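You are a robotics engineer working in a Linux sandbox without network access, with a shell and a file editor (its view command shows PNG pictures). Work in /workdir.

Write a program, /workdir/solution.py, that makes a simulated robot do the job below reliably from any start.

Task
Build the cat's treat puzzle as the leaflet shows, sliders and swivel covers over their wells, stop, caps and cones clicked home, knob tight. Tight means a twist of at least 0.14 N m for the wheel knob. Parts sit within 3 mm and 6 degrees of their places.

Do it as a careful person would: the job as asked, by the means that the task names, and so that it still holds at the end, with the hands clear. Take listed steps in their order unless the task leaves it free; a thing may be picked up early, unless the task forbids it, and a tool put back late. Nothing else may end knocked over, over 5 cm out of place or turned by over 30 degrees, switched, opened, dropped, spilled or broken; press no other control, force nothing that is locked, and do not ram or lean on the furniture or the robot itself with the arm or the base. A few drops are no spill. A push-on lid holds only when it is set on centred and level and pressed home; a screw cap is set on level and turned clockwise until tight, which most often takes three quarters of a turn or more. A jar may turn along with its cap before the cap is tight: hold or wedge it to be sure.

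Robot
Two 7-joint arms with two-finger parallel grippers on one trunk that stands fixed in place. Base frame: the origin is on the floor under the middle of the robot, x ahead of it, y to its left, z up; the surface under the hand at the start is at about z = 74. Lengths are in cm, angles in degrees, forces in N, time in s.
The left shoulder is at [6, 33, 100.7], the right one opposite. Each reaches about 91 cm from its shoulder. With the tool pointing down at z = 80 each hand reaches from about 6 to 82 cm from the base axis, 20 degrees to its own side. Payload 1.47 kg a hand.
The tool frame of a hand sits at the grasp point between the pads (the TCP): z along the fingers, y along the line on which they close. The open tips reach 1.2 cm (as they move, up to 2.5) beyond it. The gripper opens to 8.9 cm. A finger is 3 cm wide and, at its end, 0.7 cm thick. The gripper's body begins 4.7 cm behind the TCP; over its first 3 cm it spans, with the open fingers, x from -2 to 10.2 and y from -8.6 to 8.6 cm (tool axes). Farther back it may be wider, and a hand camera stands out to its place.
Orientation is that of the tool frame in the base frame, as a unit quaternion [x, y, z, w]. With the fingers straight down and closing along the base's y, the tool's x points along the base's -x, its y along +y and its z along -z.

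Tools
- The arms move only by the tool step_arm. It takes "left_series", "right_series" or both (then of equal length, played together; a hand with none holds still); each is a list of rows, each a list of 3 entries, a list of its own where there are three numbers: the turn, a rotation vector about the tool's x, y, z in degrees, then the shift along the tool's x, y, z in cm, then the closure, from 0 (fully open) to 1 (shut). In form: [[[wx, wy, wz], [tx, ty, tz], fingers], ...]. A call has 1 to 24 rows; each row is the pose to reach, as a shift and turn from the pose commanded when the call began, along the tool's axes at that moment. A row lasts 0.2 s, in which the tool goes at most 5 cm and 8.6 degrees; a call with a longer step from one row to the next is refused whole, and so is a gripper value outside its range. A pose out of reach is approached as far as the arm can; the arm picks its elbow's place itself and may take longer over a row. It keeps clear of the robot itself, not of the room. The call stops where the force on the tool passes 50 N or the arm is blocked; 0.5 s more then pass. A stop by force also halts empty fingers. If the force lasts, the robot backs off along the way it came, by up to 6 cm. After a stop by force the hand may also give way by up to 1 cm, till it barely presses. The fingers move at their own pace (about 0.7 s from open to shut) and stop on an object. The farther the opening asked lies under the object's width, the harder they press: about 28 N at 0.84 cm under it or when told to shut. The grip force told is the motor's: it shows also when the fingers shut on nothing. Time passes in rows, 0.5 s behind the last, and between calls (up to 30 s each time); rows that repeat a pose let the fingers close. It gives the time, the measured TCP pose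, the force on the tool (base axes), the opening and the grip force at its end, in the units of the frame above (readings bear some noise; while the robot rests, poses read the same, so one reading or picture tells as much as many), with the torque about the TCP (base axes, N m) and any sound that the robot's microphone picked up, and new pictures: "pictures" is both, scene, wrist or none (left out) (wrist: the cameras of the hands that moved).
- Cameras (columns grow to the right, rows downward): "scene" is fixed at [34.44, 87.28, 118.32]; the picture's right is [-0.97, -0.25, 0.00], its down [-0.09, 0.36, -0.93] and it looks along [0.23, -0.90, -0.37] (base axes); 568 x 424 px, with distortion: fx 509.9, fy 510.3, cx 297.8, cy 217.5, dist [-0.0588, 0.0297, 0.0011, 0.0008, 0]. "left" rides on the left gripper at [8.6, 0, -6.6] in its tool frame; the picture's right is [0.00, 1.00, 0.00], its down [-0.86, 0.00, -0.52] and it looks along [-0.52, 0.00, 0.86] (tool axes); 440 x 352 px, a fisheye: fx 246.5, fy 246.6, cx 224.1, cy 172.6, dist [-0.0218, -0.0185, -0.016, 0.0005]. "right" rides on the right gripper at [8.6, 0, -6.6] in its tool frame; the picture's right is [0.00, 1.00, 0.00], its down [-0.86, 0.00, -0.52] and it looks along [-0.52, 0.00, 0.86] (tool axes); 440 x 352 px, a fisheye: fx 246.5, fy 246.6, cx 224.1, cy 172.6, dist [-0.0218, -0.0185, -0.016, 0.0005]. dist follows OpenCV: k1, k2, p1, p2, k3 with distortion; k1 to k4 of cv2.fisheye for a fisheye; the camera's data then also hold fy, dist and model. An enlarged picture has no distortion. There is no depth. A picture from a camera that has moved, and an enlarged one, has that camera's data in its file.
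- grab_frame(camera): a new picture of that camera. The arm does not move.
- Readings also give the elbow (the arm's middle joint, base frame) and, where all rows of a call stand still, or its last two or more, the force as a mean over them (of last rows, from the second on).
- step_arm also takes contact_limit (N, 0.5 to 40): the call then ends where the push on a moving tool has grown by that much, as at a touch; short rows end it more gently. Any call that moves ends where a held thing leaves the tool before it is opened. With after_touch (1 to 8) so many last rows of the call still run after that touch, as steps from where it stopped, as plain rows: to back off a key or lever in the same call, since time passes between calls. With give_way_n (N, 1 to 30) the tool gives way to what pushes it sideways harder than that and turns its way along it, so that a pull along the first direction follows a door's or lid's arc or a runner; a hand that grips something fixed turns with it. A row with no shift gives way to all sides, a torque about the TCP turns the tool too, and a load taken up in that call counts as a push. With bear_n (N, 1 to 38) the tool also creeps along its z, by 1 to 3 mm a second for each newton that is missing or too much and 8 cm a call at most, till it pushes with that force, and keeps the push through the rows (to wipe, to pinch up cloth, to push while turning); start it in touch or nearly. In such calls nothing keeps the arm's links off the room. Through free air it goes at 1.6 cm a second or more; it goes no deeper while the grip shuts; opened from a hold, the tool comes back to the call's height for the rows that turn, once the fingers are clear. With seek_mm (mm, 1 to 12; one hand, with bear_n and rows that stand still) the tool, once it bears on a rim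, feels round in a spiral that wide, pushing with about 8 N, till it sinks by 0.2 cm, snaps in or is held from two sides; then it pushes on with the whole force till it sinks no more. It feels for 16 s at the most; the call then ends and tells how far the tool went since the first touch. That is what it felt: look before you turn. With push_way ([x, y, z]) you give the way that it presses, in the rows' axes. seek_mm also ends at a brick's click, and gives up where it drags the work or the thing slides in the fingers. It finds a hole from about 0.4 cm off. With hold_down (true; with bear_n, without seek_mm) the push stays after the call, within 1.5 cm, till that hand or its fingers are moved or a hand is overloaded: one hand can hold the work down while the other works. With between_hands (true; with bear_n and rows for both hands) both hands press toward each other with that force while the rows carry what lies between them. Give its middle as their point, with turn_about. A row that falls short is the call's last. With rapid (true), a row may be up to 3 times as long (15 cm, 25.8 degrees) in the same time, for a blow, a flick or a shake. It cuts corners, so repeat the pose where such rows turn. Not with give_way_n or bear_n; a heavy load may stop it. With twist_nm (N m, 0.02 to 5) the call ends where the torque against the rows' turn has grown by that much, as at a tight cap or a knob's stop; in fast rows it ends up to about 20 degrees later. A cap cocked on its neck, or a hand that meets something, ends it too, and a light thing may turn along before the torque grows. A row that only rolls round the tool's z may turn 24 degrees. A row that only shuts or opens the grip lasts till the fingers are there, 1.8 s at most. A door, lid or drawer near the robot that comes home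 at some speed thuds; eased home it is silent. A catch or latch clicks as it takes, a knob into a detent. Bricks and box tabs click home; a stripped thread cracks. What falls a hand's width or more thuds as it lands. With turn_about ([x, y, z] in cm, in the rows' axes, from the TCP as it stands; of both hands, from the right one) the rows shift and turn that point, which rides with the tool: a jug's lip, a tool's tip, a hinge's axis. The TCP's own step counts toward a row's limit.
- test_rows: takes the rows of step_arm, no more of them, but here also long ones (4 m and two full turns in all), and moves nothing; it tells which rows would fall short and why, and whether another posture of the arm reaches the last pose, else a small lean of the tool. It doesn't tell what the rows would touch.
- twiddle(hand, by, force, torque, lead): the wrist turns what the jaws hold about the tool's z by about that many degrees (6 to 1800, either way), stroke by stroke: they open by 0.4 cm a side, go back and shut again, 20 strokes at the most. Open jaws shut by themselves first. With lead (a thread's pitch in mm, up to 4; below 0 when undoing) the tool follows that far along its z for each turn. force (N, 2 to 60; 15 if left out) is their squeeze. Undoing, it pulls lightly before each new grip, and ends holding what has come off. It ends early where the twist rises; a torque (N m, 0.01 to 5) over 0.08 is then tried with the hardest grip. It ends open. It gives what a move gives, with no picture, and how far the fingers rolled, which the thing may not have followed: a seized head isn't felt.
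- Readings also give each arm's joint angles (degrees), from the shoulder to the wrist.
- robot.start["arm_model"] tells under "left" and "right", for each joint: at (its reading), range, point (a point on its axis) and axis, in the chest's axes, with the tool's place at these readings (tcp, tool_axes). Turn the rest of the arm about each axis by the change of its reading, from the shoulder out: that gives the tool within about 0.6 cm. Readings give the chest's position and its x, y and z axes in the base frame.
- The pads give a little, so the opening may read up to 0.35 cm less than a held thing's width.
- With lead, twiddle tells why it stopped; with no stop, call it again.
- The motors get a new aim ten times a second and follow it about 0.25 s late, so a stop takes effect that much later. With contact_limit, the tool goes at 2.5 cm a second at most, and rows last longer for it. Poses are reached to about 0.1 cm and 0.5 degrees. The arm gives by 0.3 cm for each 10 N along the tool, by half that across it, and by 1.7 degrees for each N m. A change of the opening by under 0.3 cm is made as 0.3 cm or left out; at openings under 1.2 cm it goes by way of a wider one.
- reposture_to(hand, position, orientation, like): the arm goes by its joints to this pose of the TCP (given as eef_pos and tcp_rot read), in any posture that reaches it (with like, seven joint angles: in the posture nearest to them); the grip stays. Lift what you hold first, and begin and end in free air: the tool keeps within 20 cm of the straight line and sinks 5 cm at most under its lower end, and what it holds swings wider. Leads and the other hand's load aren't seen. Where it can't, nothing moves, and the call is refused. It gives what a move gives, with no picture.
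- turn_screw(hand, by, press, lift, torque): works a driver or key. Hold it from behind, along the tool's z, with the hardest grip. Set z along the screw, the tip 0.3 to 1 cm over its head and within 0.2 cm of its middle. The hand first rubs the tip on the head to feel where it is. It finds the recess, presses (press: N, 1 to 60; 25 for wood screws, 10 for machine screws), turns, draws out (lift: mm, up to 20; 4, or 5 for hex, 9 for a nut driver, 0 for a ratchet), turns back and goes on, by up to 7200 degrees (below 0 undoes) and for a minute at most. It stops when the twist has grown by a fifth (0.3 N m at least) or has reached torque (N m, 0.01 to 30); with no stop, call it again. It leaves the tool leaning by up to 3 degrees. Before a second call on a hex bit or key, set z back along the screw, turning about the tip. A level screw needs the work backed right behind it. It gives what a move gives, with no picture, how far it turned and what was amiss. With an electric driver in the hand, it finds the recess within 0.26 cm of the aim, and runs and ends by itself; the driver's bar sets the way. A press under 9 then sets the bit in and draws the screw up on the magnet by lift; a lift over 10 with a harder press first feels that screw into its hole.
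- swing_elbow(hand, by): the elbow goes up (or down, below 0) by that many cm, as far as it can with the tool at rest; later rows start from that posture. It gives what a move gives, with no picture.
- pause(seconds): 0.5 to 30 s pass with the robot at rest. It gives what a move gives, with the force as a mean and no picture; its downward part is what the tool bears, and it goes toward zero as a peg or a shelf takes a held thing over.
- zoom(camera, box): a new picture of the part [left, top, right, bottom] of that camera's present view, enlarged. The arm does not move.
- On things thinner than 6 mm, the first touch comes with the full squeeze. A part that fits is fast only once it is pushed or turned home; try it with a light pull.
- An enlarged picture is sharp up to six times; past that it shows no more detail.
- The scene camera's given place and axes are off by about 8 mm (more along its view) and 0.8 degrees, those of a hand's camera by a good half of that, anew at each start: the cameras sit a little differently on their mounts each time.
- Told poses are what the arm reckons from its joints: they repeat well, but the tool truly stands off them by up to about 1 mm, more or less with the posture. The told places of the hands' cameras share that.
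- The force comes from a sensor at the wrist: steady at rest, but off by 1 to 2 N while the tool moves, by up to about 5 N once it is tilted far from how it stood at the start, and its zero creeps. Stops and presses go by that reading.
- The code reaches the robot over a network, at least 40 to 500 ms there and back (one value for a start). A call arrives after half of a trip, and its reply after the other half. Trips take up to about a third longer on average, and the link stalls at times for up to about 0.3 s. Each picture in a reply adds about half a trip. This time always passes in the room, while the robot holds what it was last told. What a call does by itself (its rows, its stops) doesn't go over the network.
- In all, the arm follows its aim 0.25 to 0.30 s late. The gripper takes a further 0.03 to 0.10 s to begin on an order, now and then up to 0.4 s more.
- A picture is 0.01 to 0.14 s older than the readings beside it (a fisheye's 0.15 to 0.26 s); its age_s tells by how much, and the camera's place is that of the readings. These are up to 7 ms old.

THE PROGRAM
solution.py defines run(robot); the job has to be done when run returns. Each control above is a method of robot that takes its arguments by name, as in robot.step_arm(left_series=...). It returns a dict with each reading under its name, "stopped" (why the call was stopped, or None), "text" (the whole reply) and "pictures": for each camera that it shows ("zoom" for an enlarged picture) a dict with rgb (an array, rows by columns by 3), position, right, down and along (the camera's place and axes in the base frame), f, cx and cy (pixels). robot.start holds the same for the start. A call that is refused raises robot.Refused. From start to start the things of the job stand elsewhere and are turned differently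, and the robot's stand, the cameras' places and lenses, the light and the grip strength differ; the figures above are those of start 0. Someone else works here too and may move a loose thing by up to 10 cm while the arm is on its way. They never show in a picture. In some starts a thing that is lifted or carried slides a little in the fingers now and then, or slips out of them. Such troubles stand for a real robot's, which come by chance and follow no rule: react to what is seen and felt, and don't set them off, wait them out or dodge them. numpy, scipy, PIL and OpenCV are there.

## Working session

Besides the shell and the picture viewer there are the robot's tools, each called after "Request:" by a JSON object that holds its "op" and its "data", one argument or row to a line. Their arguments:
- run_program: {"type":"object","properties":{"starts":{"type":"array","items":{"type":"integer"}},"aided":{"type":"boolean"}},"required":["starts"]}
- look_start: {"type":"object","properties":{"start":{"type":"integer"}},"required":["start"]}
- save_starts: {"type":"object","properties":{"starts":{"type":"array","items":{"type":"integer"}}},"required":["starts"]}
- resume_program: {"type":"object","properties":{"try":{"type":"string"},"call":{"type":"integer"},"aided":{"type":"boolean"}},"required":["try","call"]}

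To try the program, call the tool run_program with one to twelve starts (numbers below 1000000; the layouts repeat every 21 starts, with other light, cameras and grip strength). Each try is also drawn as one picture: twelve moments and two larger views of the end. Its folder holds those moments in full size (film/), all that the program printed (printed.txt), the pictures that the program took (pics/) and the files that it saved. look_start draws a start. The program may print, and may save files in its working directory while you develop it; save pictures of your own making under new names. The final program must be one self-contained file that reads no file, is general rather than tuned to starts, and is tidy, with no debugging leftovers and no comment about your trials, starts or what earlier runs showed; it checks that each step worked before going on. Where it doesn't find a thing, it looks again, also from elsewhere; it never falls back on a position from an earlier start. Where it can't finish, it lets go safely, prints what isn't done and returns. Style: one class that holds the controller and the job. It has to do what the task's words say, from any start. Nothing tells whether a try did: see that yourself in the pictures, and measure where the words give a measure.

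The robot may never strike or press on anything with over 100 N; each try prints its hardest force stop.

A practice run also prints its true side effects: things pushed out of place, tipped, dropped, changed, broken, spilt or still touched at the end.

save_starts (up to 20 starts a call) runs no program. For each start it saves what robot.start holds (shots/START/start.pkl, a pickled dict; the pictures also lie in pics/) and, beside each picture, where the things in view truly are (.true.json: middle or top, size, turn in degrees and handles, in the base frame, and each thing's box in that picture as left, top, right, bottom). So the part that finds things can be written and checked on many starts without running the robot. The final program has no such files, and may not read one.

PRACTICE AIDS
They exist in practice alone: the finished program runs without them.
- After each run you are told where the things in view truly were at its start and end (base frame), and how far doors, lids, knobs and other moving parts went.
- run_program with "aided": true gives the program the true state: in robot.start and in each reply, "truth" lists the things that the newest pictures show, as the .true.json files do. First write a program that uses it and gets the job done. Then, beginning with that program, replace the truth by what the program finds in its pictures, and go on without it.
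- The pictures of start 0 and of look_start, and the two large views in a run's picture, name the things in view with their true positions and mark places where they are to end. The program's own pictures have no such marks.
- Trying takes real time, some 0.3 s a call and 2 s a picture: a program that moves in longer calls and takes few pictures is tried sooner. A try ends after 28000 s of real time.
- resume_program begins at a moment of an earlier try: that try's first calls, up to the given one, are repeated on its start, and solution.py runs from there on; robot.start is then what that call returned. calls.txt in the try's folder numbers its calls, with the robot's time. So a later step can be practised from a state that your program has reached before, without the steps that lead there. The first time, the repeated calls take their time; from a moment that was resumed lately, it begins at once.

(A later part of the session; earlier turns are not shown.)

```bash
cd /workdir; cat dev/core.py
```

```text
"""Builds the cat's treat puzzle with two arms and their hand cameras.

Lengths are in cm, angles in degrees, poses are 4 x 4 matrices in the base frame.
"""
from contextlib import suppress
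from functools import lru_cache
from itertools import product, takewhile
from types import SimpleNamespace as Record

import cv2
import numpy as np
from numpy.linalg import inv, norm
from scipy import fft
from scipy.optimize import least_squares
from scipy.spatial import ConvexHull
from scipy.spatial.transform import Rotation

HANDS = ("left", "right")
SIDE = {"left": 1, "right": -1}
TABLE_Z = 74.0
FULL_GAP = 8.88
UP = np.array([0.0, 0.0, 1.0])
GIVE = np.array([0.018, 0.018, 0.04])  # how far the arm gives for each newton
THREAD_PITCH = 0.15
TIGHT = 0.21  # N m, with a margin over the 0.14 that the knob needs


# ---------------------------------------------------------------- poses

def rot(axis, degrees):
    return Rotation.from_euler(axis, degrees, degrees=True).as_matrix()


def rigid(point=(0, 0, 0), turn=None):
    pose = np.eye(4)
    pose[:3, 3] = point
    if turn is not None:
        pose[:3, :3] = turn
    return pose


def flat(x, y, z, yaw=0.0):
    return rigid((x, y, z), rot("z", yaw))


def raised(pose, height):
    return rigid(UP * height) @ pose


def swung(pose, point, degrees):
    """The pose turned about the upright line through a point."""
    return flat(*point, degrees) @ rigid(-point) @ pose


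def apply(pose, points):
    return np.asarray(points, float) @ pose[:3, :3].T + pose[:3, 3]


def nudged(pose, step, axes=np.eye(3)):
    """The pose shifted (cm) and turned (radians) about its own origin, along the given axes."""
    turn = Rotation.from_rotvec(axes @ step[3:]).as_matrix()
    return rigid(pose[:3, 3] + axes @ step[:3], turn @ pose[:3, :3])


def difference(pose, origin, axes=np.eye(3)):
    """The step by which `origin` has to be nudged to become `pose`."""
    turn = Rotation.from_matrix(pose[:3, :3] @ origin[:3, :3].T).as_rotvec()
    return np.r_[(pose[:3, 3] - origin[:3, 3]) @ axes, turn @ axes]


def wrap(degrees, period=360.0):
    return (degrees + period / 2) % period - period / 2


def azimuth(vector):
    return np.degrees(np.arctan2(vector[1], vector[0]))


def angle_between(a, b):
    return np.degrees(Rotation.from_matrix(a[:3, :3].T @ b[:3, :3]).magnitude())


def hand_turn(heading, pitch):
    """Tool axes with the camera on the side of `heading` and the fingers pitched toward that side."""
    return rot("z", heading) @ np.diag([1.0, -1.0, -1.0]) @ rot("y", pitch)


def heading_of(tool):
    return azimuth(tool[:3, 1]) + 90


# ---------------------------------------------------------------- shapes

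def circle(x, y, z, radius, count=32):
    angles = (np.arange(count) + 0.5) * 2 * np.pi / count
    return np.stack([x + radius * np.cos(angles), y + radius * np.sin(angles), np.full(count, z)], -1)


def lathe(x, y, profile, count=32):
    return np.vstack([circle(x, y, z, radius, count) for radius, z in profile])


def rounded(radius, foot, top, fillet):
    """Profile of a cylinder with a rounded top edge."""
    arc = np.radians([0, 30, 60, 90])
    return [(radius, foot)] + list(zip(radius - fillet * (1 - np.cos(arc)), top - fillet * (1 - np.sin(arc))))


def box(xs, ys, zs):
    return np.array(list(product(xs, ys, zs)), float)


def rounded_box(half_x, half_y, foot, top, corner, fillet):
    return np.vstack([lathe(sx * (half_x - corner), sy * (half_y - corner), rounded(corner, foot, top, fillet), 16)
                      for sx, sy in product((-1, 1), repeat=2)])


def make_shape(solids, rims=(), step=0.2):
    """A union of convex solids and rims of holes (loop, normal), with sample points along all edges."""
    planes, edges = [], []
    for index, points in enumerate(solids):
        hull = ConvexHull(points)
        normals = hull.equations[:, :3]
        planes.append(np.unique(np.round(hull.equations, 6), axis=0))
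        for face, (corners, neighbours) in enumerate(zip(hull.simplices, hull.neighbors)):
            for j, other in enumerate(neighbours):
                if other > face and normals[face] @ normals[other] < 1 - 1e-7:
                    edges.append((points[corners[j - 1]], points[corners[j - 2]], normals[face], normals[other], index))
    for loop, normal in rims:
        edges += [(a, b, normal, normal, -1) for a, b in zip(loop, np.roll(loop, 1, 0))]
    start, end, left, right, owner = (np.array(column) for column in zip(*edges))
    length = norm(end - start, axis=1)
    count = np.maximum(1, np.round(length / step)).astype(int)
    edge = np.repeat(np.arange(len(edges)), count)
    along = np.concatenate([(np.arange(n) + 0.5) / n for n in count])[:, None]
    corners = np.vstack(solids)
    centre = (corners.min(0) + corners.max(0)) / 2
    return Record(
        solids=solids, planes=planes, corners=corners, centre=centre, radius=norm(corners - centre, axis=1).max(),
        balls=[(s.mean(0), norm(s - s.mean(0), axis=1).max()) for s in solids],
        points=start[edge] + (end - start)[edge] * along, tangents=((end - start) / length[:, None])[edge],
        left=left[edge], right=right[edge], owner=owner[edge], weight=(length / count / step)[edge].clip(0, 1),
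        sharp=((left * right).sum(1) < 0.75)[edge] | (owner[edge] < 0))


def hidden(shape, eye, points, owner=None, grow=-0.02):
    """Which of the points the shape hides from the eye (all in the shape's frame)."""
    result = np.zeros(len(points), bool)
    rays = points - eye
    rays = rays / norm(rays, axis=1, keepdims=True)
    for index, (planes, (middle, radius)) in enumerate(zip(shape.planes, shape.balls)):
        offset = middle - eye
        near = offset @ offset - (rays @ offset) ** 2 < (radius + 2 * abs(grow)) ** 2
        near &= ~result if owner is None else ~result & (owner != index)
        if not near.any():
            continue
        at_eye = planes[:, :3] @ eye + planes[:, 3] - grow
        at_point = points[near] @ planes[:, :3].T + planes[:, 3] - grow
        crossing = at_eye / np.where(at_eye == at_point, 1e-9, at_eye - at_point)
        enters = np.where((at_eye > 0) & (at_point <= 0), crossing, 0).max(1)
        leaves = np.where((at_eye <= 0) & (at_point > 0), crossing, 1).min(1)
        result[near] = (enters < leaves) & ~((at_eye > 0) & (at_point > 0)).any(1)
    return result


# ---------------------------------------------------------------- the kit, as the leaflet shows it

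BOARD_HEIGHT = 2.2
BOARD_HALF = (15.0, 10.5)
TRACK_Y = -7.53
TRACK_HEIGHT = 0.94
BAY_X = 8.76
SLIDER_WELLS = [(-11.8 + 5.2 * i, TRACK_Y) for i in range(4)]
COVER_WELLS = [(-12.2 + 4.8 * i, 4.4) for i in range(3)]
PINS = [(x, 8.4) for x, _ in COVER_WELLS]
RINGS = [(-11.8, -1.32), (-5.6, -1.32)]
PEGS = [(0.6 + 4.2 * i, -1.82) for i in range(4)]
POST = (7.8, 5.36)


def board_shape():
    solids = [box((-15, 15), (-10.5, 10.5), (-1.95, 0))]
    solids += [lathe(x, y, [(1.71, 0), (1.71, 0.49), (1.56, 0.64)]) for x, y in RINGS]
    solids += [lathe(x, y, [(0.4, 0), (0.4, 1.9), (0.3, 2.0)], 16) for x, y in PINS]
    solids += [lathe(x, y, [(0.455, 0), (0.455, 0.9), (0.355, 1.0)], 16) for x, y in PEGS]
    solids += [lathe(*POST, [(0.48, 0), (0.48, 2.7)], 16), lathe(*POST, [(0.375, 2.7), (0.375, 3.76)], 16)]
    for side in (-1, 1):
        lip, inner, outer = (TRACK_Y + side * half for half in (1.77, 2.27, 2.78))
        solids += [box((-14.6, 11.6), (inner, outer), (0, TRACK_HEIGHT)),
                   box((-14.13, 6.4), (lip, inner), (0.7, TRACK_HEIGHT))]
    solids += [box(xs, (TRACK_Y - 2.27, TRACK_Y + 2.27), (0, TRACK_HEIGHT)) for xs in ((-14.6, -14.13), (11.12, 11.6))]
    rims = [(circle(x, y, 0, 1.295), UP) for x, y in SLIDER_WELLS + COVER_WELLS]
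    rims += [(circle(x, y, 0.64, 1.295), UP) for x, y in RINGS]
    return make_shape(solids, rims, step=0.3)


BOARD = board_shape()
SHAPES = {
    "slider": make_shape([rounded_box(2.0, 2.2, 0, 0.57, 0.3, 0.07), lathe(0, 0, rounded(0.8, 0.57, 2.58, 0.23))]),
    "stop": make_shape([rounded_box(2.15, 2.2, 0, 0.98, 0.1, 0.07), rounded_box(1.3, 0.7, 0.98, 2.58, 0.16, 0.14)]),
    "cover": make_shape(
        [np.vstack([lathe(0, 0.2, rounded(1.9, 0, 0.67, 0.05)), lathe(0, 4.2, rounded(0.97, 0, 0.67, 0.05))]),
         lathe(0, 4.2, rounded(1.2, 0, 0.7, 0.05)), lathe(0, 0, rounded(0.7, 0.67, 2.39, 0.24))],
        [(circle(0, 4.2, 0.7, 0.445), UP)]),
    "cap": make_shape([lathe(0, 0, rounded(1.0, 0, 1.6, 0.17))]),
    "hat": make_shape([lathe(0, 0, rounded(2.1, 0, 2.8, 0.17))]),
    "cone": make_shape([lathe(0, 0, [(1.1, 0), (1.1, 1.8), (0.555, 3.77), (0.47, 3.92), (0.34, 3.98)])]),
    "wheel": make_shape([lathe(0, 0, [(4.1, 0), (4.1, 1.2)], 48), lathe(0, 0, [(1.3, 1.2), (1.3, 2.55)])],
                        [(circle(0, 0, 1.2, 3.8, 48), UP), (circle(0, 0, 2.55, 0.555), UP)]),
    "knob": make_shape([lathe(0, 0, rounded(1.5, 0, 1.8, 0.18))]),
}

COLOURS = {  # log(red / green) and log(blue / green), less those of the table
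    "wood": (0, 0), "grey": (-0.23, 0.36), "red": (0.85, 0.25), "yellow": (0.01, -1.0), "green": (-0.85, -0.22),
    "blue": (-0.73, 0.92), "orange": (0.38, -0.4), "purple": (0.12, 1.0), "teal": (-1.0, 0.39)}


def resting(shape, tilt):
    """The shape's pose when it is tipped about its x, lies on the ground and has its middle over the origin."""
    pose = rigid(turn=rot("x", tilt))
    middle = apply(pose, shape.centre)
    return rigid((-middle[0], -middle[1], -apply(pose, shape.corners)[:, 2].min())) @ pose


def make_kind(name, count, colour, patch, period, widths, floor, tilts=(0,)):
    """A kind of part.

    `patch` is the radius of its colour seen from above and `period` the turn that maps it onto itself (0: round).
    It is `widths` wide between the fingers (one: at any heading; two: across its y and its x), down to the height `floor`.
    """
    form = name.split()[-1]
    return Record(name=name, form=form, shape=SHAPES[form], count=count, colour=colour, patch=patch,
                  pivot=(0, 4.2 if form == "cover" else 0, 0), bears=5 if form == "cover" else 11, period=period, widths=widths, floor=floor, rests=[resting(SHAPES[form], tilt) for tilt in tilts])


SLIDER_COLOURS = ("red", "yellow", "green", "blue")
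KINDS = {kind.name: kind for kind in [
    *(make_kind(colour + " slider", 1, colour, 2.0, 180, (1.6,), 1.15) for colour in SLIDER_COLOURS),
    make_kind("stop", 1, "grey", 2.1, 180, (1.4, 2.6), 1.25),
    make_kind("cover", 3, "orange", 1.8, 360, (1.4,), 0.95),
    make_kind("cap", 3, "black", 1.0, 0, (2.0,), 0.3),
    make_kind("hat", 2, "purple", 2.0, 0, (4.2,), 1.2),
    make_kind("cone", 4, "teal", 1.3, 0, (2.2,), 0.4, tilts=(90, 0)),
    make_kind("wheel", 1, "grey", 3.8, 0, (2.6,), 1.45),
    make_kind("knob", 1, "red", 1.4, 0, (3.0,), 0.3)]}


def make_step(name, place, seat, entry, rests_at=0.0, clicks=False):
    """A part goes to `place` on the board, where its foot ends at the height `seat`.

    It first meets the board at the height `entry`, and stays `rests_at` over its seat until it is pressed or screwed home.
    """
    return Record(kind=KINDS[name], pose=flat(*place, seat), entry=entry, rests_at=rests_at, clicks=clicks)


STEPS = [
    *(make_step(colour + " slider", well, 0, TRACK_HEIGHT) for colour, well in zip(SLIDER_COLOURS, SLIDER_WELLS)),
    make_step("stop", (BAY_X, TRACK_Y), 0, TRACK_HEIGHT, 0.2, clicks=True),
    *(make_step("cover", (x, y - 4.2), 0, 2.0) for x, y in PINS),
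    *(make_step("cap", pin, 0.78, 2.0, 0.25, clicks=True) for pin in PINS),
    *(make_step("hat", ring, 0, 0.64) for ring in RINGS),
    *(make_step("cone", peg, 0, 1.0, 0.25, clicks=True) for peg in PEGS),
    make_step("wheel", POST, 0, 3.76),
    make_step("knob", POST, 2.7, 3.76, 0.92)]


# ---------------------------------------------------------------- the hand

CAMERA = np.array([8.6, 0.0, -6.6])


def tip_depth(gap):
    """How far the finger tips reach beyond the TCP; they swing on links."""
    return np.sqrt(5.5 ** 2 - (gap / 2 - 0.9) ** 2) - 3.0


@lru_cache(maxsize=None)
def hand_shape(gap):
    """Fingers, links and palm as the hand's camera sees them; the first six solids are the finger ends."""
    tip, half = tip_depth(gap), max(gap / 2, 0.005)
    ends, rest = [], [box((-3.8, 3.8), (-5.5, 5.5), (-9, -5.6))]
    for side in (-1, 1):
        pad, blade, rib = (side * (half + depth) for depth in (0.22, 0.73, 1.37))
        ends += [box((-1.46, 1.46), (side * half, pad), (tip - 3.4, tip - 0.06)),
                 box((-1.5, 1.5), (pad, blade), (tip - 3.4, tip)),
                 box((-0.9, 0.9), (blade, rib), (tip - 3.4, tip - 1.17))]
        rest.append(np.vstack([box((-1.5, 1.5), (side * half, side * (half + 1.9)), (tip - 3.2,)),
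                               box((-1.7, 1.7), (side * half, side * (half + 3.6)), (tip - 5.6,)),
                               box((-1.9, 1.9), (side * 1.0, side * 5.5), (-7.0,))]))
    return make_shape(ends + rest, step=0.15)


# ---------------------------------------------------------------- pictures

def make_view(picture, tool, gap, mount):
    """A picture with its camera's pose; `mount` corrects the told pose, in the tool's frame."""
    axes = np.stack([picture["right"], picture["down"], picture["along"]], 1)
    rgb = cv2.GaussianBlur(picture["rgb"].astype(np.float32) / 255, (0, 0), 0.7)
    view = Record(
        rgb=rgb, lab=cv2.cvtColor(rgb, cv2.COLOR_RGB2Lab), size=np.array(rgb.shape[1::-1]),
        focal=np.array([picture["f"], picture.get("fy", picture["f"])]), middle=np.array([picture["cx"], picture["cy"]]),
        fisheye=picture.get("dist"), told=rigid(picture["position"], Rotation.from_matrix(axes).as_matrix()),
        tool=tool, hand=hand_shape(round(gap, 1)))
    view.grain = max(0.25, float(np.median(norm(np.diff(view.lab, axis=1), axis=2))))
    return remounted(view, mount)


def remounted(view, mount):
    return Record(**{**vars(view), "camera": view.tool @ mount @ inv(view.tool) @ view.told})


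def project(view, points):
    local = apply(inv(view.camera), points)
    if view.fisheye is None:
        return view.middle + view.focal * local[..., :2] / np.maximum(local[..., 2:], 1e-3)
    across = np.maximum(norm(local[..., :2], axis=-1), 1e-9)
    angle = np.minimum(np.arctan2(across, local[..., 2]), 1.3)
    bent = angle * (1 + sum(k * angle ** (2 * i + 2) for i, k in enumerate(view.fisheye[:4])))
    return view.middle + view.focal * local[..., :2] * (bent / across)[..., None]


def in_picture(view, pixels, border=4):
    inside = ((pixels > border) & (pixels < view.size - 1 - border)).all(-1)
    if view.fisheye is not None:
        angles = (pixels - view.middle) / view.focal
        inside &= (norm(angles, axis=-1) < 0.92) & (angles[..., 1] < 0.52)
    return inside


def sample(image, pixels):
    pixels = pixels.astype(np.float32)
    return cv2.remap(image, pixels[..., 0], pixels[..., 1], cv2.INTER_LINEAR, borderMode=cv2.BORDER_REPLICATE)


def blocked(view, points, blockers=(), grow=0.06):
    """Which points are out of the picture or behind the hand or another (shape, pose)."""
    result = ~in_picture(view, project(view, points))
    for shape, pose in [(view.hand, view.tool), *blockers]:
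        back, open_ = inv(pose), np.flatnonzero(~result)
        result[open_] = hidden(shape, apply(back, view.camera[:3, 3]), apply(back, points[open_]), grow=grow)
    return result


def visible_edges(view, shape, pose, blockers=()):
    """Indices of the shape's edge samples that the view shows as an outline or a crease."""
    eye = apply(inv(pose), view.camera[:3, 3])
    left, right = (((eye - shape.points) * normals).sum(1) > 0 for normals in (shape.left, shape.right))
    index = np.flatnonzero((left ^ right) | (left & right & shape.sharp))
    index = index[in_picture(view, project(view, apply(pose, shape.points[index])))]
    index = index[~hidden(shape, eye, shape.points[index], shape.owner[index])]
    if shape is view.hand:
        return index[(shape.owner[index] < 6) & (shape.points[index, 2] > shape.corners[:, 2].max() - 2.2)]
    return index[~blocked(view, apply(pose, shape.points[index]), blockers, grow=0.02)]


def edge_pixels(view, shape, pose, index):
    """The samples' places in space and in the picture, and the edges' normals there."""
    points = apply(pose, shape.points[index])
    pixels = project(view, points)
    along = project(view, points + 0.01 * shape.tangents[index] @ pose[:3, :3].T) - pixels
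    along /= norm(along, axis=1, keepdims=True) + 1e-12
    return points, pixels, along[:, ::-1] * [1, -1]


def pixels_per_cm(view, points):
    return view.focal[0] / np.median(norm(np.atleast_2d(points) - view.camera[:3, 3], axis=1))


LAB_WEIGHTS = np.float32([0.8, 1, 1])
FINE = (0.3, 0.2, 0.12, 0.08, 0.05, 0.05)
COARSE = (0.8, 0.6, 0.45) + FINE


def edge_profiles(view, pixels, normals, reach, pitch):
    """Edge strength along each normal, in units of the picture's grain."""
    count = int(np.ceil(reach / pitch)) + 2
    offsets = np.arange(-count, count + 1) * pitch
    lines = pixels[:, None] + offsets[:, None] * normals[:, None]
    sideways = (normals[:, ::-1] * [1, -1])[:, None]
    colours = sum(sample(view.lab, lines + shift * sideways) for shift in (-1.5, 0, 1.5)) / 3
    return offsets[1:-1], norm((colours[:, 2:] - colours[:, :-2]) * LAB_WEIGHTS, axis=2) / (2 * pitch * view.grain)


def nearest_edges(view, pixels, normals, reach):
    """Offset and strength of the most likely edge along each normal."""
    pitch = 0.5 if reach < 8 else 1.0
    offsets, strength = edge_profiles(view, pixels, normals, reach, pitch)
    middle = strength[:, 1:-1]
    peaks = (middle >= strength[:, :-2]) & (middle > strength[:, 2:])
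    best = np.where(peaks, np.sqrt(middle) * np.exp(-(offsets[1:-1] / reach) ** 2), 0).argmax(1)
    rows = np.arange(len(best))
    before, peak, after = (strength[rows, best + k] for k in range(3))
    fine = (0.5 * (before - after) / np.minimum(before - 2 * peak + after, -1e-6)).clip(-1, 1)
    return offsets[best + 1] + pitch * fine, np.where(peaks[rows, best], peak, 0)


def edge_equations(view, shape, pose, reach, axes=np.eye(3), blockers=()):
    """Normal equations for the step that brings the shape's edges onto the view's, and how many of them were found."""
    index = visible_edges(view, shape, pose, blockers)
    if len(index) < 5:
        return np.zeros((6, 6)), np.zeros(6), 0.0, 0.0
    points, pixels, normals = edge_pixels(view, shape, pose, index)
    scale = pixels_per_cm(view, points)
    span = max(2.0, reach * scale)
    offsets, strength = nearest_edges(view, pixels, normals, span)
    slope = np.stack([((project(view, points + 1e-3 * axis) - pixels) * normals).sum(1) / 1e-3 for axis in axes.T], 1)
    jacobian = np.hstack([slope, np.cross((points - pose[:3, 3]) @ axes, slope)])
    spread = max(0.6, span / 3)
    weight = shape.weight[index] * ((strength - 1.5) / 4).clip(0, 1) / (1 + (offsets / spread) ** 2) ** 2 / (2 * spread) ** 2
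    found = shape.weight[index] @ ((strength > 2.5) & (np.abs(offsets) < max(0.9, 0.035 * scale)))
    return jacobian.T @ (jacobian * weight[:, None]), jacobian.T @ (weight * offsets), found, shape.weight[index].sum()


def fit(views, shape, pose, sigma, reaches=FINE, axes=np.eye(3), blockers=(), prior=None):
    """Move a shape until its edges lie on the pictures' edges.

    `sigma` tells how far it may shift (cm) and turn (degrees) along `axes` from `prior`.
    Gives the pose, the share of the edges that were found, how many samples were in view, and how firmly they hold it.
    """
    prior = pose if prior is None else prior
    stiffness = 1 / np.maximum(np.r_[sigma[:3], np.radians(sigma[3:])], 1e-6) ** 2
    for reach in reaches:
        matrix, vector, found, seen = map(sum, zip(*[edge_equations(v, shape, pose, reach, axes, blockers) for v in views]))
        step = np.linalg.solve(matrix + np.diag(stiffness), vector - stiffness * difference(pose, prior, axes))
        pose = nudged(pose, step, axes)
    return Record(pose=pose, share=found / max(seen, 1e-6), seen=seen, firmness=matrix)


def edge_field(lab, grain):
    """Each pixel's edge direction as a complex number (at twice the angle), of length 0 to 1 by its strength."""
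    dx, dy = (cv2.Sobel(lab, -1, *order) * (LAB_WEIGHTS / 8) for order in ((1, 0), (0, 1)))
    field = (dx * dx - dy * dy).sum(2) + 2j * (dx * dy).sum(2)
    power = np.abs(field) + 1e-9
    return field / power * np.sqrt(power) / (np.sqrt(power) + 6 * grain)


def best_shift(view, shape, pose, reach, blockers=(), keep_height=True):
    """Slide a shape across the picture by up to `reach` cm to where its edges match best: (score, pose)."""
    index = visible_edges(view, shape, pose, blockers)
    if len(index) < 5:
        return 0.0, pose
    points, pixels, normals = edge_pixels(view, shape, pose, index)
    if not hasattr(view, "field"):
        view.field = edge_field(view.lab, view.grain).astype(np.complex64)
    span = int(np.ceil(reach * pixels_per_cm(view, points)))
    field = np.pad(view.field, span)
    wanted = (normals[:, 0] - 1j * normals[:, 1]) ** 2 * shape.weight[index]
    scores = sum(field[v:v + 2 * span + 1, u:u + 2 * span + 1] * np.complex64(w)
                 for (u, v), w in zip(np.round(pixels).astype(int), wanted)).real
    row, column = np.unravel_index(scores.argmax(), scores.shape)
    middle = points.mean(0)
    ways = np.eye(3)[:2] if keep_height else view.camera[:3, :2].T
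    slope = (project(view, middle + 0.01 * ways) - project(view, middle)).T / 0.01
    shift = np.linalg.solve(slope, [column - span, row - span]) @ ways
    return scores[row, column] / shape.weight[index].sum(), rigid(shift) @ pose
```

```bash
cd /workdir; cat dev/find.py dev/plan.py
```

```text
# ---------------------------------------------------------------- finding things on the table

CELL = 0.4
GRID = np.stack(np.meshgrid(np.arange(16, 108, CELL), np.arange(-72, 80, CELL), indexing="ij"), -1)


def look_up(chart, points):
    """A chart's values under the points; a chart covers GRID, in cells of any size."""
    size = np.array(chart.shape[:2])
    index = (((np.asarray(points)[..., :2] - GRID[0, 0]) / CELL + 0.5) * size / GRID.shape[:2]).astype(int).clip(0, size - 1)
    return chart[index[..., 0], index[..., 1]]


def disc(radius, cell=CELL):
    reach = int(np.ceil(radius / cell))
    return (np.hypot(*np.mgrid[-reach:reach + 1, -reach:reach + 1]) * cell <= radius).astype(np.uint8)


def silhouette(view, shape, pose):
    mask = np.zeros(view.size[::-1], np.uint8)
    for solid in shape.solids:
        cv2.fillConvexPoly(mask, cv2.convexHull(project(view, apply(pose, solid)).clip(-4000, 4000).astype(np.int32)), 1)
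    return mask


def from_above(view, image, z):
    """The picture laid on the level plane at height z, and how well each cell is seen (0 to 1)."""
    points = np.dstack([GRID, np.full(GRID.shape[:2], z)])
    pixels = project(view, points)
    hand = cv2.dilate(silhouette(view, view.hand, view.tool), np.ones((21, 21), np.uint8))
    rays = view.camera[:3, 3] - points
    steepness = rays[..., 2] / norm(rays, axis=2)
    return sample(image, pixels), in_picture(view, pixels) * (sample(hand, pixels) == 0) * (steepness > 0.55) * steepness ** 2


def find_board(views):
    """The board's pose, from the place and turn at which its edges match the views best."""
    field = weight = 0
    for view in views:
        lab, seen = from_above(view, view.lab, TABLE_Z + BOARD_HEIGHT + 0.3)
        field, weight = field + seen * edge_field(lab, view.grain), weight + seen
    size = [fft.next_fast_len(n) for n in GRID.shape[:2]]
    spectrum = fft.fft2((field / (weight + 0.2)).astype(np.complex64), size)
    level = BOARD.sharp & (np.abs(BOARD.tangents[:, 2]) < 0.1) & (BOARD.points[:, 2] > -0.1) & (BOARD.points[:, 2] < 1)
    level &= (BOARD.left[:, 2] > 0.9) | (BOARD.right[:, 2] > 0.9)
    guesses = []
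    for yaw in range(0, 360, 3):
        points, tangents = (v[level] @ rot("z", yaw).T for v in (BOARD.points, BOARD.tangents))
        template = np.zeros(size, np.complex64)
        np.add.at(template, tuple(np.round(points[:, :2] / CELL).astype(int).T), (tangents[:, 0] - 1j * tangents[:, 1]) ** 2)
        scores = fft.ifft2(spectrum * fft.fft2(template).conj()).real[:GRID.shape[0], :GRID.shape[1]]
        scores = cv2.GaussianBlur(scores, (0, 0), 1)
        guesses.append((scores.max(), *GRID[np.unravel_index(scores.argmax(), scores.shape)], yaw))
    _, x, y, yaw = max(guesses)
    return flat(x, y, TABLE_Z + BOARD_HEIGHT, yaw)


def table_colour(views):
    shots = [from_above(view, view.rgb, TABLE_Z) for view in views]
    colours = np.vstack([rgb[seen > 0] for rgb, seen in shots])
    return np.median(colours[colours[:, 0] > 1.35 * colours[:, 2]], axis=0)


def tint(rgb, table):
    """log(red / green), log(blue / green) and log(green) of colours, less those of the table."""
    logs = np.log((rgb + 0.02) / (table + 0.02))
    return logs[..., [0, 2, 1]] - logs[..., [1]] * [1, 1, 0]


def colour_of(tints):
    """The index of the nearest of the named colours."""
    return np.stack([norm(tints[..., :2] - colour, axis=-1) for colour in COLOURS.values()]).argmin(0)


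def has_colour(own, ground, name):
    """Whether a tint is the named colour; glare and shade may have changed its strength, but not its hue."""
    seen, wanted = (complex(*np.subtract(colour, COLOURS["grey"])) for colour in (own[:2], COLOURS.get(name, (0, 0))))
    if name in ("grey", "black"):
        return abs(seen) < 0.4 and (name == "grey" or own[2] < ground[2] - 0.3)
    return abs(seen / wanted) > 0.35 and abs(np.angle(seen / wanted, deg=True)) < 28


def table_charts(views, z):
    """The cells that some view shows as bare wood, and those that some view shows as white."""
    bare, pale = np.zeros((2, *GRID.shape[:2]), np.uint8)
    for view in views:
        rgb, seen = from_above(view, view.rgb, z)
        tints = tint(rgb, view.table)
        labels, brightness = colour_of(tints), tints[..., 2]
        bare |= cv2.morphologyEx(np.uint8((labels == 0) & (brightness > -0.9) & (seen > 0)), cv2.MORPH_OPEN, disc(0.6))
        pale |= (labels == 1) & (brightness > -0.5) & (seen > 0)
    _, patches, sizes, _ = cv2.connectedComponentsWithStats(bare)
    return np.uint8(patches == 1 + sizes[1:, cv2.CC_STAT_AREA].argmax()), pale


def stranger_heights(bare, pale, known):
    """Safe heights for what is neither table nor kit: small things, white leaflets that lean back, and tall things."""
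    inside = np.maximum.accumulate(bare, 0) & np.maximum.accumulate(bare, 1)
    strange = cv2.morphologyEx(inside & (1 - bare) & (1 - known), cv2.MORPH_OPEN, disc(0.8))
    _, patches, sizes, _ = cv2.connectedComponentsWithStats(strange)
    large = np.uint8(strange & (sizes[patches, cv2.CC_STAT_AREA] * CELL ** 2 > 40))
    large = cv2.morphologyEx(large, cv2.MORPH_CLOSE, disc(2))
    white = cv2.blur(np.float32(pale & large), (15, 15)) > 0.5 * cv2.blur(np.float32(large), (15, 15))
    depth = np.zeros(bare.shape)
    for row in range(1, len(depth)):
        depth[row] = (depth[row - 1] + CELL) * large[row]
    heights = np.maximum(np.where(white, np.minimum(2.7 * depth, 30), 25.0 * large), 4.5 * (strange & (1 - large)))
    return np.float32(heights).repeat(2, 0).repeat(2, 1)


def spots(views, kinds, z):
    """For each kind, the places where a patch of its colour and size stands out, the likeliest first."""
    shares, weight = dict.fromkeys([*COLOURS, "black"], 0), 0.02
    for view in views:
        rgb, seen = from_above(view, view.rgb, z + 1)
        tints = tint(rgb, view.table)
        labels, level = colour_of(tints), np.uint8((tints[..., 2] * 50 + 180).clip(0, 255))
        for index, name in enumerate(COLOURS):
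            shares[name] += seen * (labels == index)
        shares["black"] += seen * (labels <= 1) * ((cv2.medianBlur(level, 15) - np.float32(level)) / 20 - 0.5).clip(0, 1)
        weight += seen
    found = {}
    for kind in kinds:
        inner, gap, outer = disc(kind.patch), disc(kind.shape.radius + 0.5), disc(kind.shape.radius + 2)
        inside, near, far = (cv2.filter2D(shares[kind.colour] / weight, -1, k.astype(float)) for k in (inner, gap, outer))
        contrast = cv2.GaussianBlur(inside / inner.sum() - 1.5 * (far - near) / (outer.sum() - gap.sum()), (0, 0), 1.5)
        peaks = (contrast == cv2.dilate(contrast, disc(kind.patch + 1))) & (contrast > 0.12)
        found[kind.name] = GRID[peaks][np.argsort(-contrast[peaks])]
    return found


def colour_match(view, kind, pose, blockers=()):
    """How well the part's outline holds one patch of the part's colour (0 to 1)."""
    inside = silhouette(view, kind.shape, pose)
    reach = 2 * int(0.8 * pixels_per_cm(view, pose[:3, 3])) + 1
    near = cv2.dilate(inside, np.ones((reach, reach), np.uint8))
    for shape, where in [(view.hand, view.tool), *blockers]:
        near &= 1 - silhouette(view, shape, where)
    tints, inside = tint(view.rgb[near > 0], view.table), inside[near > 0] > 0
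    if min(inside.sum(), (~inside).sum()) < 10:
        return 0.0
    own, ground = np.median(tints[inside], axis=0), np.median(tints[~inside], axis=0)
    if not has_colour(own, ground, kind.colour):
        return 0.0
    scale = [1, 1, 1 if kind.colour == "black" else 0.2]
    patch = norm((tints - own) * scale, axis=1) < norm((tints - ground) * scale, axis=1)
    return (patch & inside).sum() / (patch | inside).sum()


def refit(view, shape, pose, sigma, turns, axes=np.eye(3), blockers=(), enough=0.88):
    """Fit a shape from where it is expected; if its edges are not all there, also from these turns and from shifted places."""
    best = fit([view], shape, pose, sigma, axes=axes, blockers=blockers)
    for turn in [] if best.share > enough else [(0, 0, 0), *turns]:
        start = nudged(pose, np.r_[0, 0, 0, np.radians(turn)], axes)
        _, start = best_shift(view, shape, start, 2.5 * max(sigma[:3]), blockers, keep_height=sigma[2] < 0.5 * sigma[0])
        result = fit([view], shape, start, sigma, axes=axes, blockers=blockers)
        best = result if result.share > best.share + 0.03 else best
    return best


def examine(view, kind, x, y, z, rests, reach=1.5, blockers=()):
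    """The part's pose near a place, tried in each resting pose and turn, with a score from 0 to 1."""
    guesses = []
    for rest in rests:
        period = kind.period if rest[2, 2] > 0.99 else 360
        for yaw in np.arange(0, max(period, 1), 12):
            guesses.append(best_shift(view, kind.shape, flat(x, y, z, yaw) @ rest, reach, blockers))
    sigma = (0.4, 0.4, 0.08, 0.5, 0.5, 15)
    results = [fit([view], kind.shape, pose, sigma, (0.5, *FINE), blockers=blockers) for _, pose in sorted(guesses, key=lambda g: -g[0])[:4]]
    best = max(results, key=lambda result: result.share * (0.1 + colour_match(view, kind, result.pose, blockers)))
    best = refit(view, kind.shape, best.pose, sigma, [(0, 0, -6), (0, 0, 6)], blockers=blockers)
    best.score = np.sqrt(best.share * colour_match(view, kind, best.pose, blockers))
    return best


def sight_board(view, board, depths):
    """The board as one view shows it, when the camera may be off along its view by any of `depths`."""
    guesses = sorted((best_shift(view, BOARD, raised(board, depth), 2.0) for depth in depths), key=lambda guess: -guess[0])
    poses = [fit([view], BOARD, pose, (2, 2, 2, 0.2, 0.2, 3), (0.45, 0.3, 0.2)).pose for _, pose in guesses[:2]]
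    return max((fit([view], BOARD, pose, (2, 2, 2, 3, 3, 3)) for pose in poses), key=lambda result: result.share)


def solve_mount(views, board, board_z):
    """The camera's true place on the tool, from views of the board: (mount, board's pose, number of views that agree)."""
    arm_play = np.diag(np.r_[[0.04] * 3, np.radians([0.1] * 3)] ** 2)
    mount, agreeing = np.eye(4), 0
    for depths in (np.arange(-2.4, 2.5, 0.6), (-0.4, 0, 0.4), (0,)):
        seen = [(view.tool, sight_board(remounted(view, mount), board, depths)) for view in views]
        seen = [(tool, result.pose, np.linalg.cholesky(inv(inv(result.firmness + np.eye(6)) + arm_play)).T)
                for tool, result in seen if result.share > 0.4 and result.seen > 300]
        if not seen:
            break

        def unpack(x):
            return nudged(rigid(CAMERA), x[:6]) @ rigid(-CAMERA), nudged(board, np.r_[x[6:9], 0, 0, x[9]])

        def errors(x):
            change, pose = unpack(x)
            misses = [weight @ difference(tool @ change @ inv(tool) @ shown, pose) for tool, shown, weight in seen]
            return np.concatenate([*misses, x[:3] / 0.8, x[3:6] / 0.015, [(pose[2, 3] - board_z) / 0.02]])

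        result = least_squares(errors, least_squares(errors, np.zeros(10), loss="soft_l1").x, loss="cauchy", f_scale=2)
        change, board = unpack(result.x)
        mount, agreeing = change @ mount, (norm(result.fun[:6 * len(seen)].reshape(-1, 6), axis=1) < 5).sum()
    return mount, board, agreeing


# ---------------------------------------------------------------- room and reach

FINE_CELL, FINE_SIZE = CELL / 2, 2 * np.array(GRID.shape[:2])
WRIST_BACK, WRIST_OFFSET, UPPER_ARM, FOREARM, ARM_LENGTH = 24.7, 7.6, 29.8, 35.1, 64.3
APPROACH_GAP, RELEASE_GAP = 1.4, 0.8


def paint(chart, shape, pose):
    """Raise a fine chart of heights to the tops of a shape's solids."""
    for solid in shape.solids:
        points = apply(pose, solid)
        corners = ((points[:, :2] - GRID[0, 0] + CELL / 2) / FINE_CELL - 0.5)[:, ::-1]
        mask = cv2.fillConvexPoly(np.zeros(chart.shape, np.uint8), cv2.convexHull(np.int32(corners * 16)), 1, shift=4)
        chart[mask > 0] = chart[mask > 0].clip(points[:, 2].max(), None)
    return chart


def make_room(heights):
    """Charts of heights with margins for the fingers, for the hand's body and for the wrist."""
    coarse = cv2.dilate(heights, np.ones((2, 2), np.uint8))[1::2, 1::2]
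    return Record(heights=heights, near=cv2.dilate(heights, disc(0.25, FINE_CELL)),
                  far=cv2.dilate(coarse, disc(1.3)), wide=cv2.dilate(coarse, disc(6)))


def surface(xs, ys, zs, step):
    """Points on the faces of a box."""
    axes = [np.linspace(low, high, 1 + int(np.ceil(abs(high - low) / step))) for low, high in (xs, ys, zs)]
    points = box(*axes)
    return points[((points == points.min(0)) | (points == points.max(0))).any(1)]


@lru_cache(maxsize=None)
def hand_points(gap):
    """Points on the fingers and points on the rest of the hand."""
    tip, half = tip_depth(gap), gap / 2
    fingers = np.vstack([surface((-1.5, 1.5), (half, half + 0.73), (tip - 2.4, tip), 0.6),
                         surface((-0.9, 0.9), (half + 1.0, half + 1.38), (tip - 2.4, tip - 1.17), 0.6),
                         surface((-1.6, 1.6), (half, half + 2.0), (tip - 4.4, tip - 3.0), 0.8)])
    links = surface((-1.9, 1.9), (half + 0.5, half + 4.2), (-6.5, tip - 5.4), 1.7)
    body = [surface((-3.8, 3.8), (-5.5, 5.5), (-16, -5.2), 2.2), surface((6.5, 10.2), (-3, 3), (-11, -4.7), 2),
            surface((-6.3, -3.8), (-3, 3), (-13.5, -9.5), 2), links, links * [1, -1, 1]]
    return np.vstack([fingers, fingers * [1, -1, 1]]), np.vstack(body)


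def wrist_of(tools, shoulder):
    """Where the arm's wrist joint lies: it is set off from the tool's axis toward the arm."""
    axis = tools[..., :3, 2]
    behind = tools[..., :3, 3] - WRIST_BACK * axis
    inward = (shoulder - behind) * [1, 1, 0]
    inward = inward - axis * (inward * axis).sum(-1, keepdims=True)
    return behind + WRIST_OFFSET * inward / (norm(inward, axis=-1, keepdims=True) + 1e-9)


def clearance(room, tool, gap, shoulder):
    """How far the hand could sink before it comes too near to anything."""
    fingers, body = (apply(tool, points) for points in hand_points(round(gap, 1)))
    wrist = wrist_of(tool, shoulder)
    return min((fingers[:, 2] - look_up(room.near, fingers)).min() - 0.08, (body[:, 2] - look_up(room.far, body)).min() - 0.7,
               wrist[2] - look_up(room.wide, wrist) - 7)


def strain(tools, shoulder):
    """How awkward tool poses are for the arm; infinite where it does not get there."""
    reach = wrist_of(tools, shoulder) - shoulder
    stretch = norm(reach, axis=-1)
    at_wrist = np.arccos(((stretch ** 2 + FOREARM ** 2 - UPPER_ARM ** 2) / (2 * stretch * FOREARM)).clip(-1, 1))
    forearm = np.degrees(np.arcsin(reach[..., 2] / stretch) - at_wrist) + 77
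    out = tools[..., :3, 3] - shoulder
    bearing = np.arctan2(out[..., 1], out[..., 0])
    twist = np.abs(wrap(np.degrees(np.arctan2(tools[..., 1, 1], tools[..., 0, 1]) - bearing) + 90))
    lean = np.degrees(np.arccos(-tools[..., 2, 2].clip(-1, 1)))
    outward = tools[..., 0, 2] * np.cos(bearing) + tools[..., 1, 2] * np.sin(bearing)
    cost = (twist / 100) ** 2 + lean / 15 + (stretch - 59).clip(0) ** 2 / 8 + (30 - stretch).clip(0) / 5
    bend = forearm - np.degrees(np.arctan2(outward, -tools[..., 2, 2]))
    cost += ((28 - bend).clip(0) / 10) ** 2 + (bend - 85).clip(0) / 10 + np.sin(np.radians(lean)) - outward
    return np.where((stretch < ARM_LENGTH) & (stretch > 20) & (twist < 140), cost, np.inf)


def tip_pose(point, heading, pitch, gap, inset=0.375):
    """The tool's pose with the lowest edge of its finger tips at the point's height, and the tips over the point."""
    turn = hand_turn(heading, pitch)
    along = (inset - 1.5) * np.clip(pitch / 45, -1, 1)
    rise = (1.5 - abs(along)) * abs(np.sin(np.radians(pitch)))
    return rigid(point + UP * rise - turn @ [along, 0, tip_depth(gap)], turn)


def is_upright(pose):
    return pose[2, 2] > 0.85


def middle_of(part):
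    return apply(part.pose, part.kind.shape.centre)


def holds(kind, pose, end):
    """Ways to hold a part that is to rest as in `end` afterwards: (tool's pose in the part's frame, width)."""
    foot = apply(pose, kind.shape.corners)[:, 2].min()
    if is_upright(pose):
        point, yaw = apply(pose, [0, 0, kind.floor]), azimuth(pose[:3, 0])
        ways = [(yaw + turn, kind.widths[turn // 90 % len(kind.widths)]) for turn in range(0, 360, 15 if len(kind.widths) == 1 else 90)]
    else:
        point, yaw = np.r_[apply(pose, kind.shape.centre)[:2], foot + 0.2], azimuth(pose[:3, 2])
        ways = [(yaw + turn, 2 * kind.shape.corners[:, 0].max()) for turn in (0, 180)]
    if pose[2, :3] @ end[2, :3] > 0.85:
        if not is_upright(pose):
            ways += [(yaw + turn, kind.shape.corners[:, 2].max()) for turn in (90, 270)]
        return [(inv(pose) @ tip_pose(point, heading, pitch, width), width) for heading, width in ways for pitch in range(0, 51, 10)]
    result, up = [], end[2, :3]
    for (heading, width), pitch in product(ways, (-35, -30, 55, 60)):
        hold = inv(pose) @ tip_pose(point, heading, pitch, width)
        lowest = (apply(hold, box((-1.5, 1.5), (0,), (tip_depth(width),))) @ up).min()
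        if hold[:3, 2] @ up < -0.4:
            result.append((rigid(up * ((kind.shape.corners @ up).min() + 0.15 - lowest)) @ hold, width))
    return result
```

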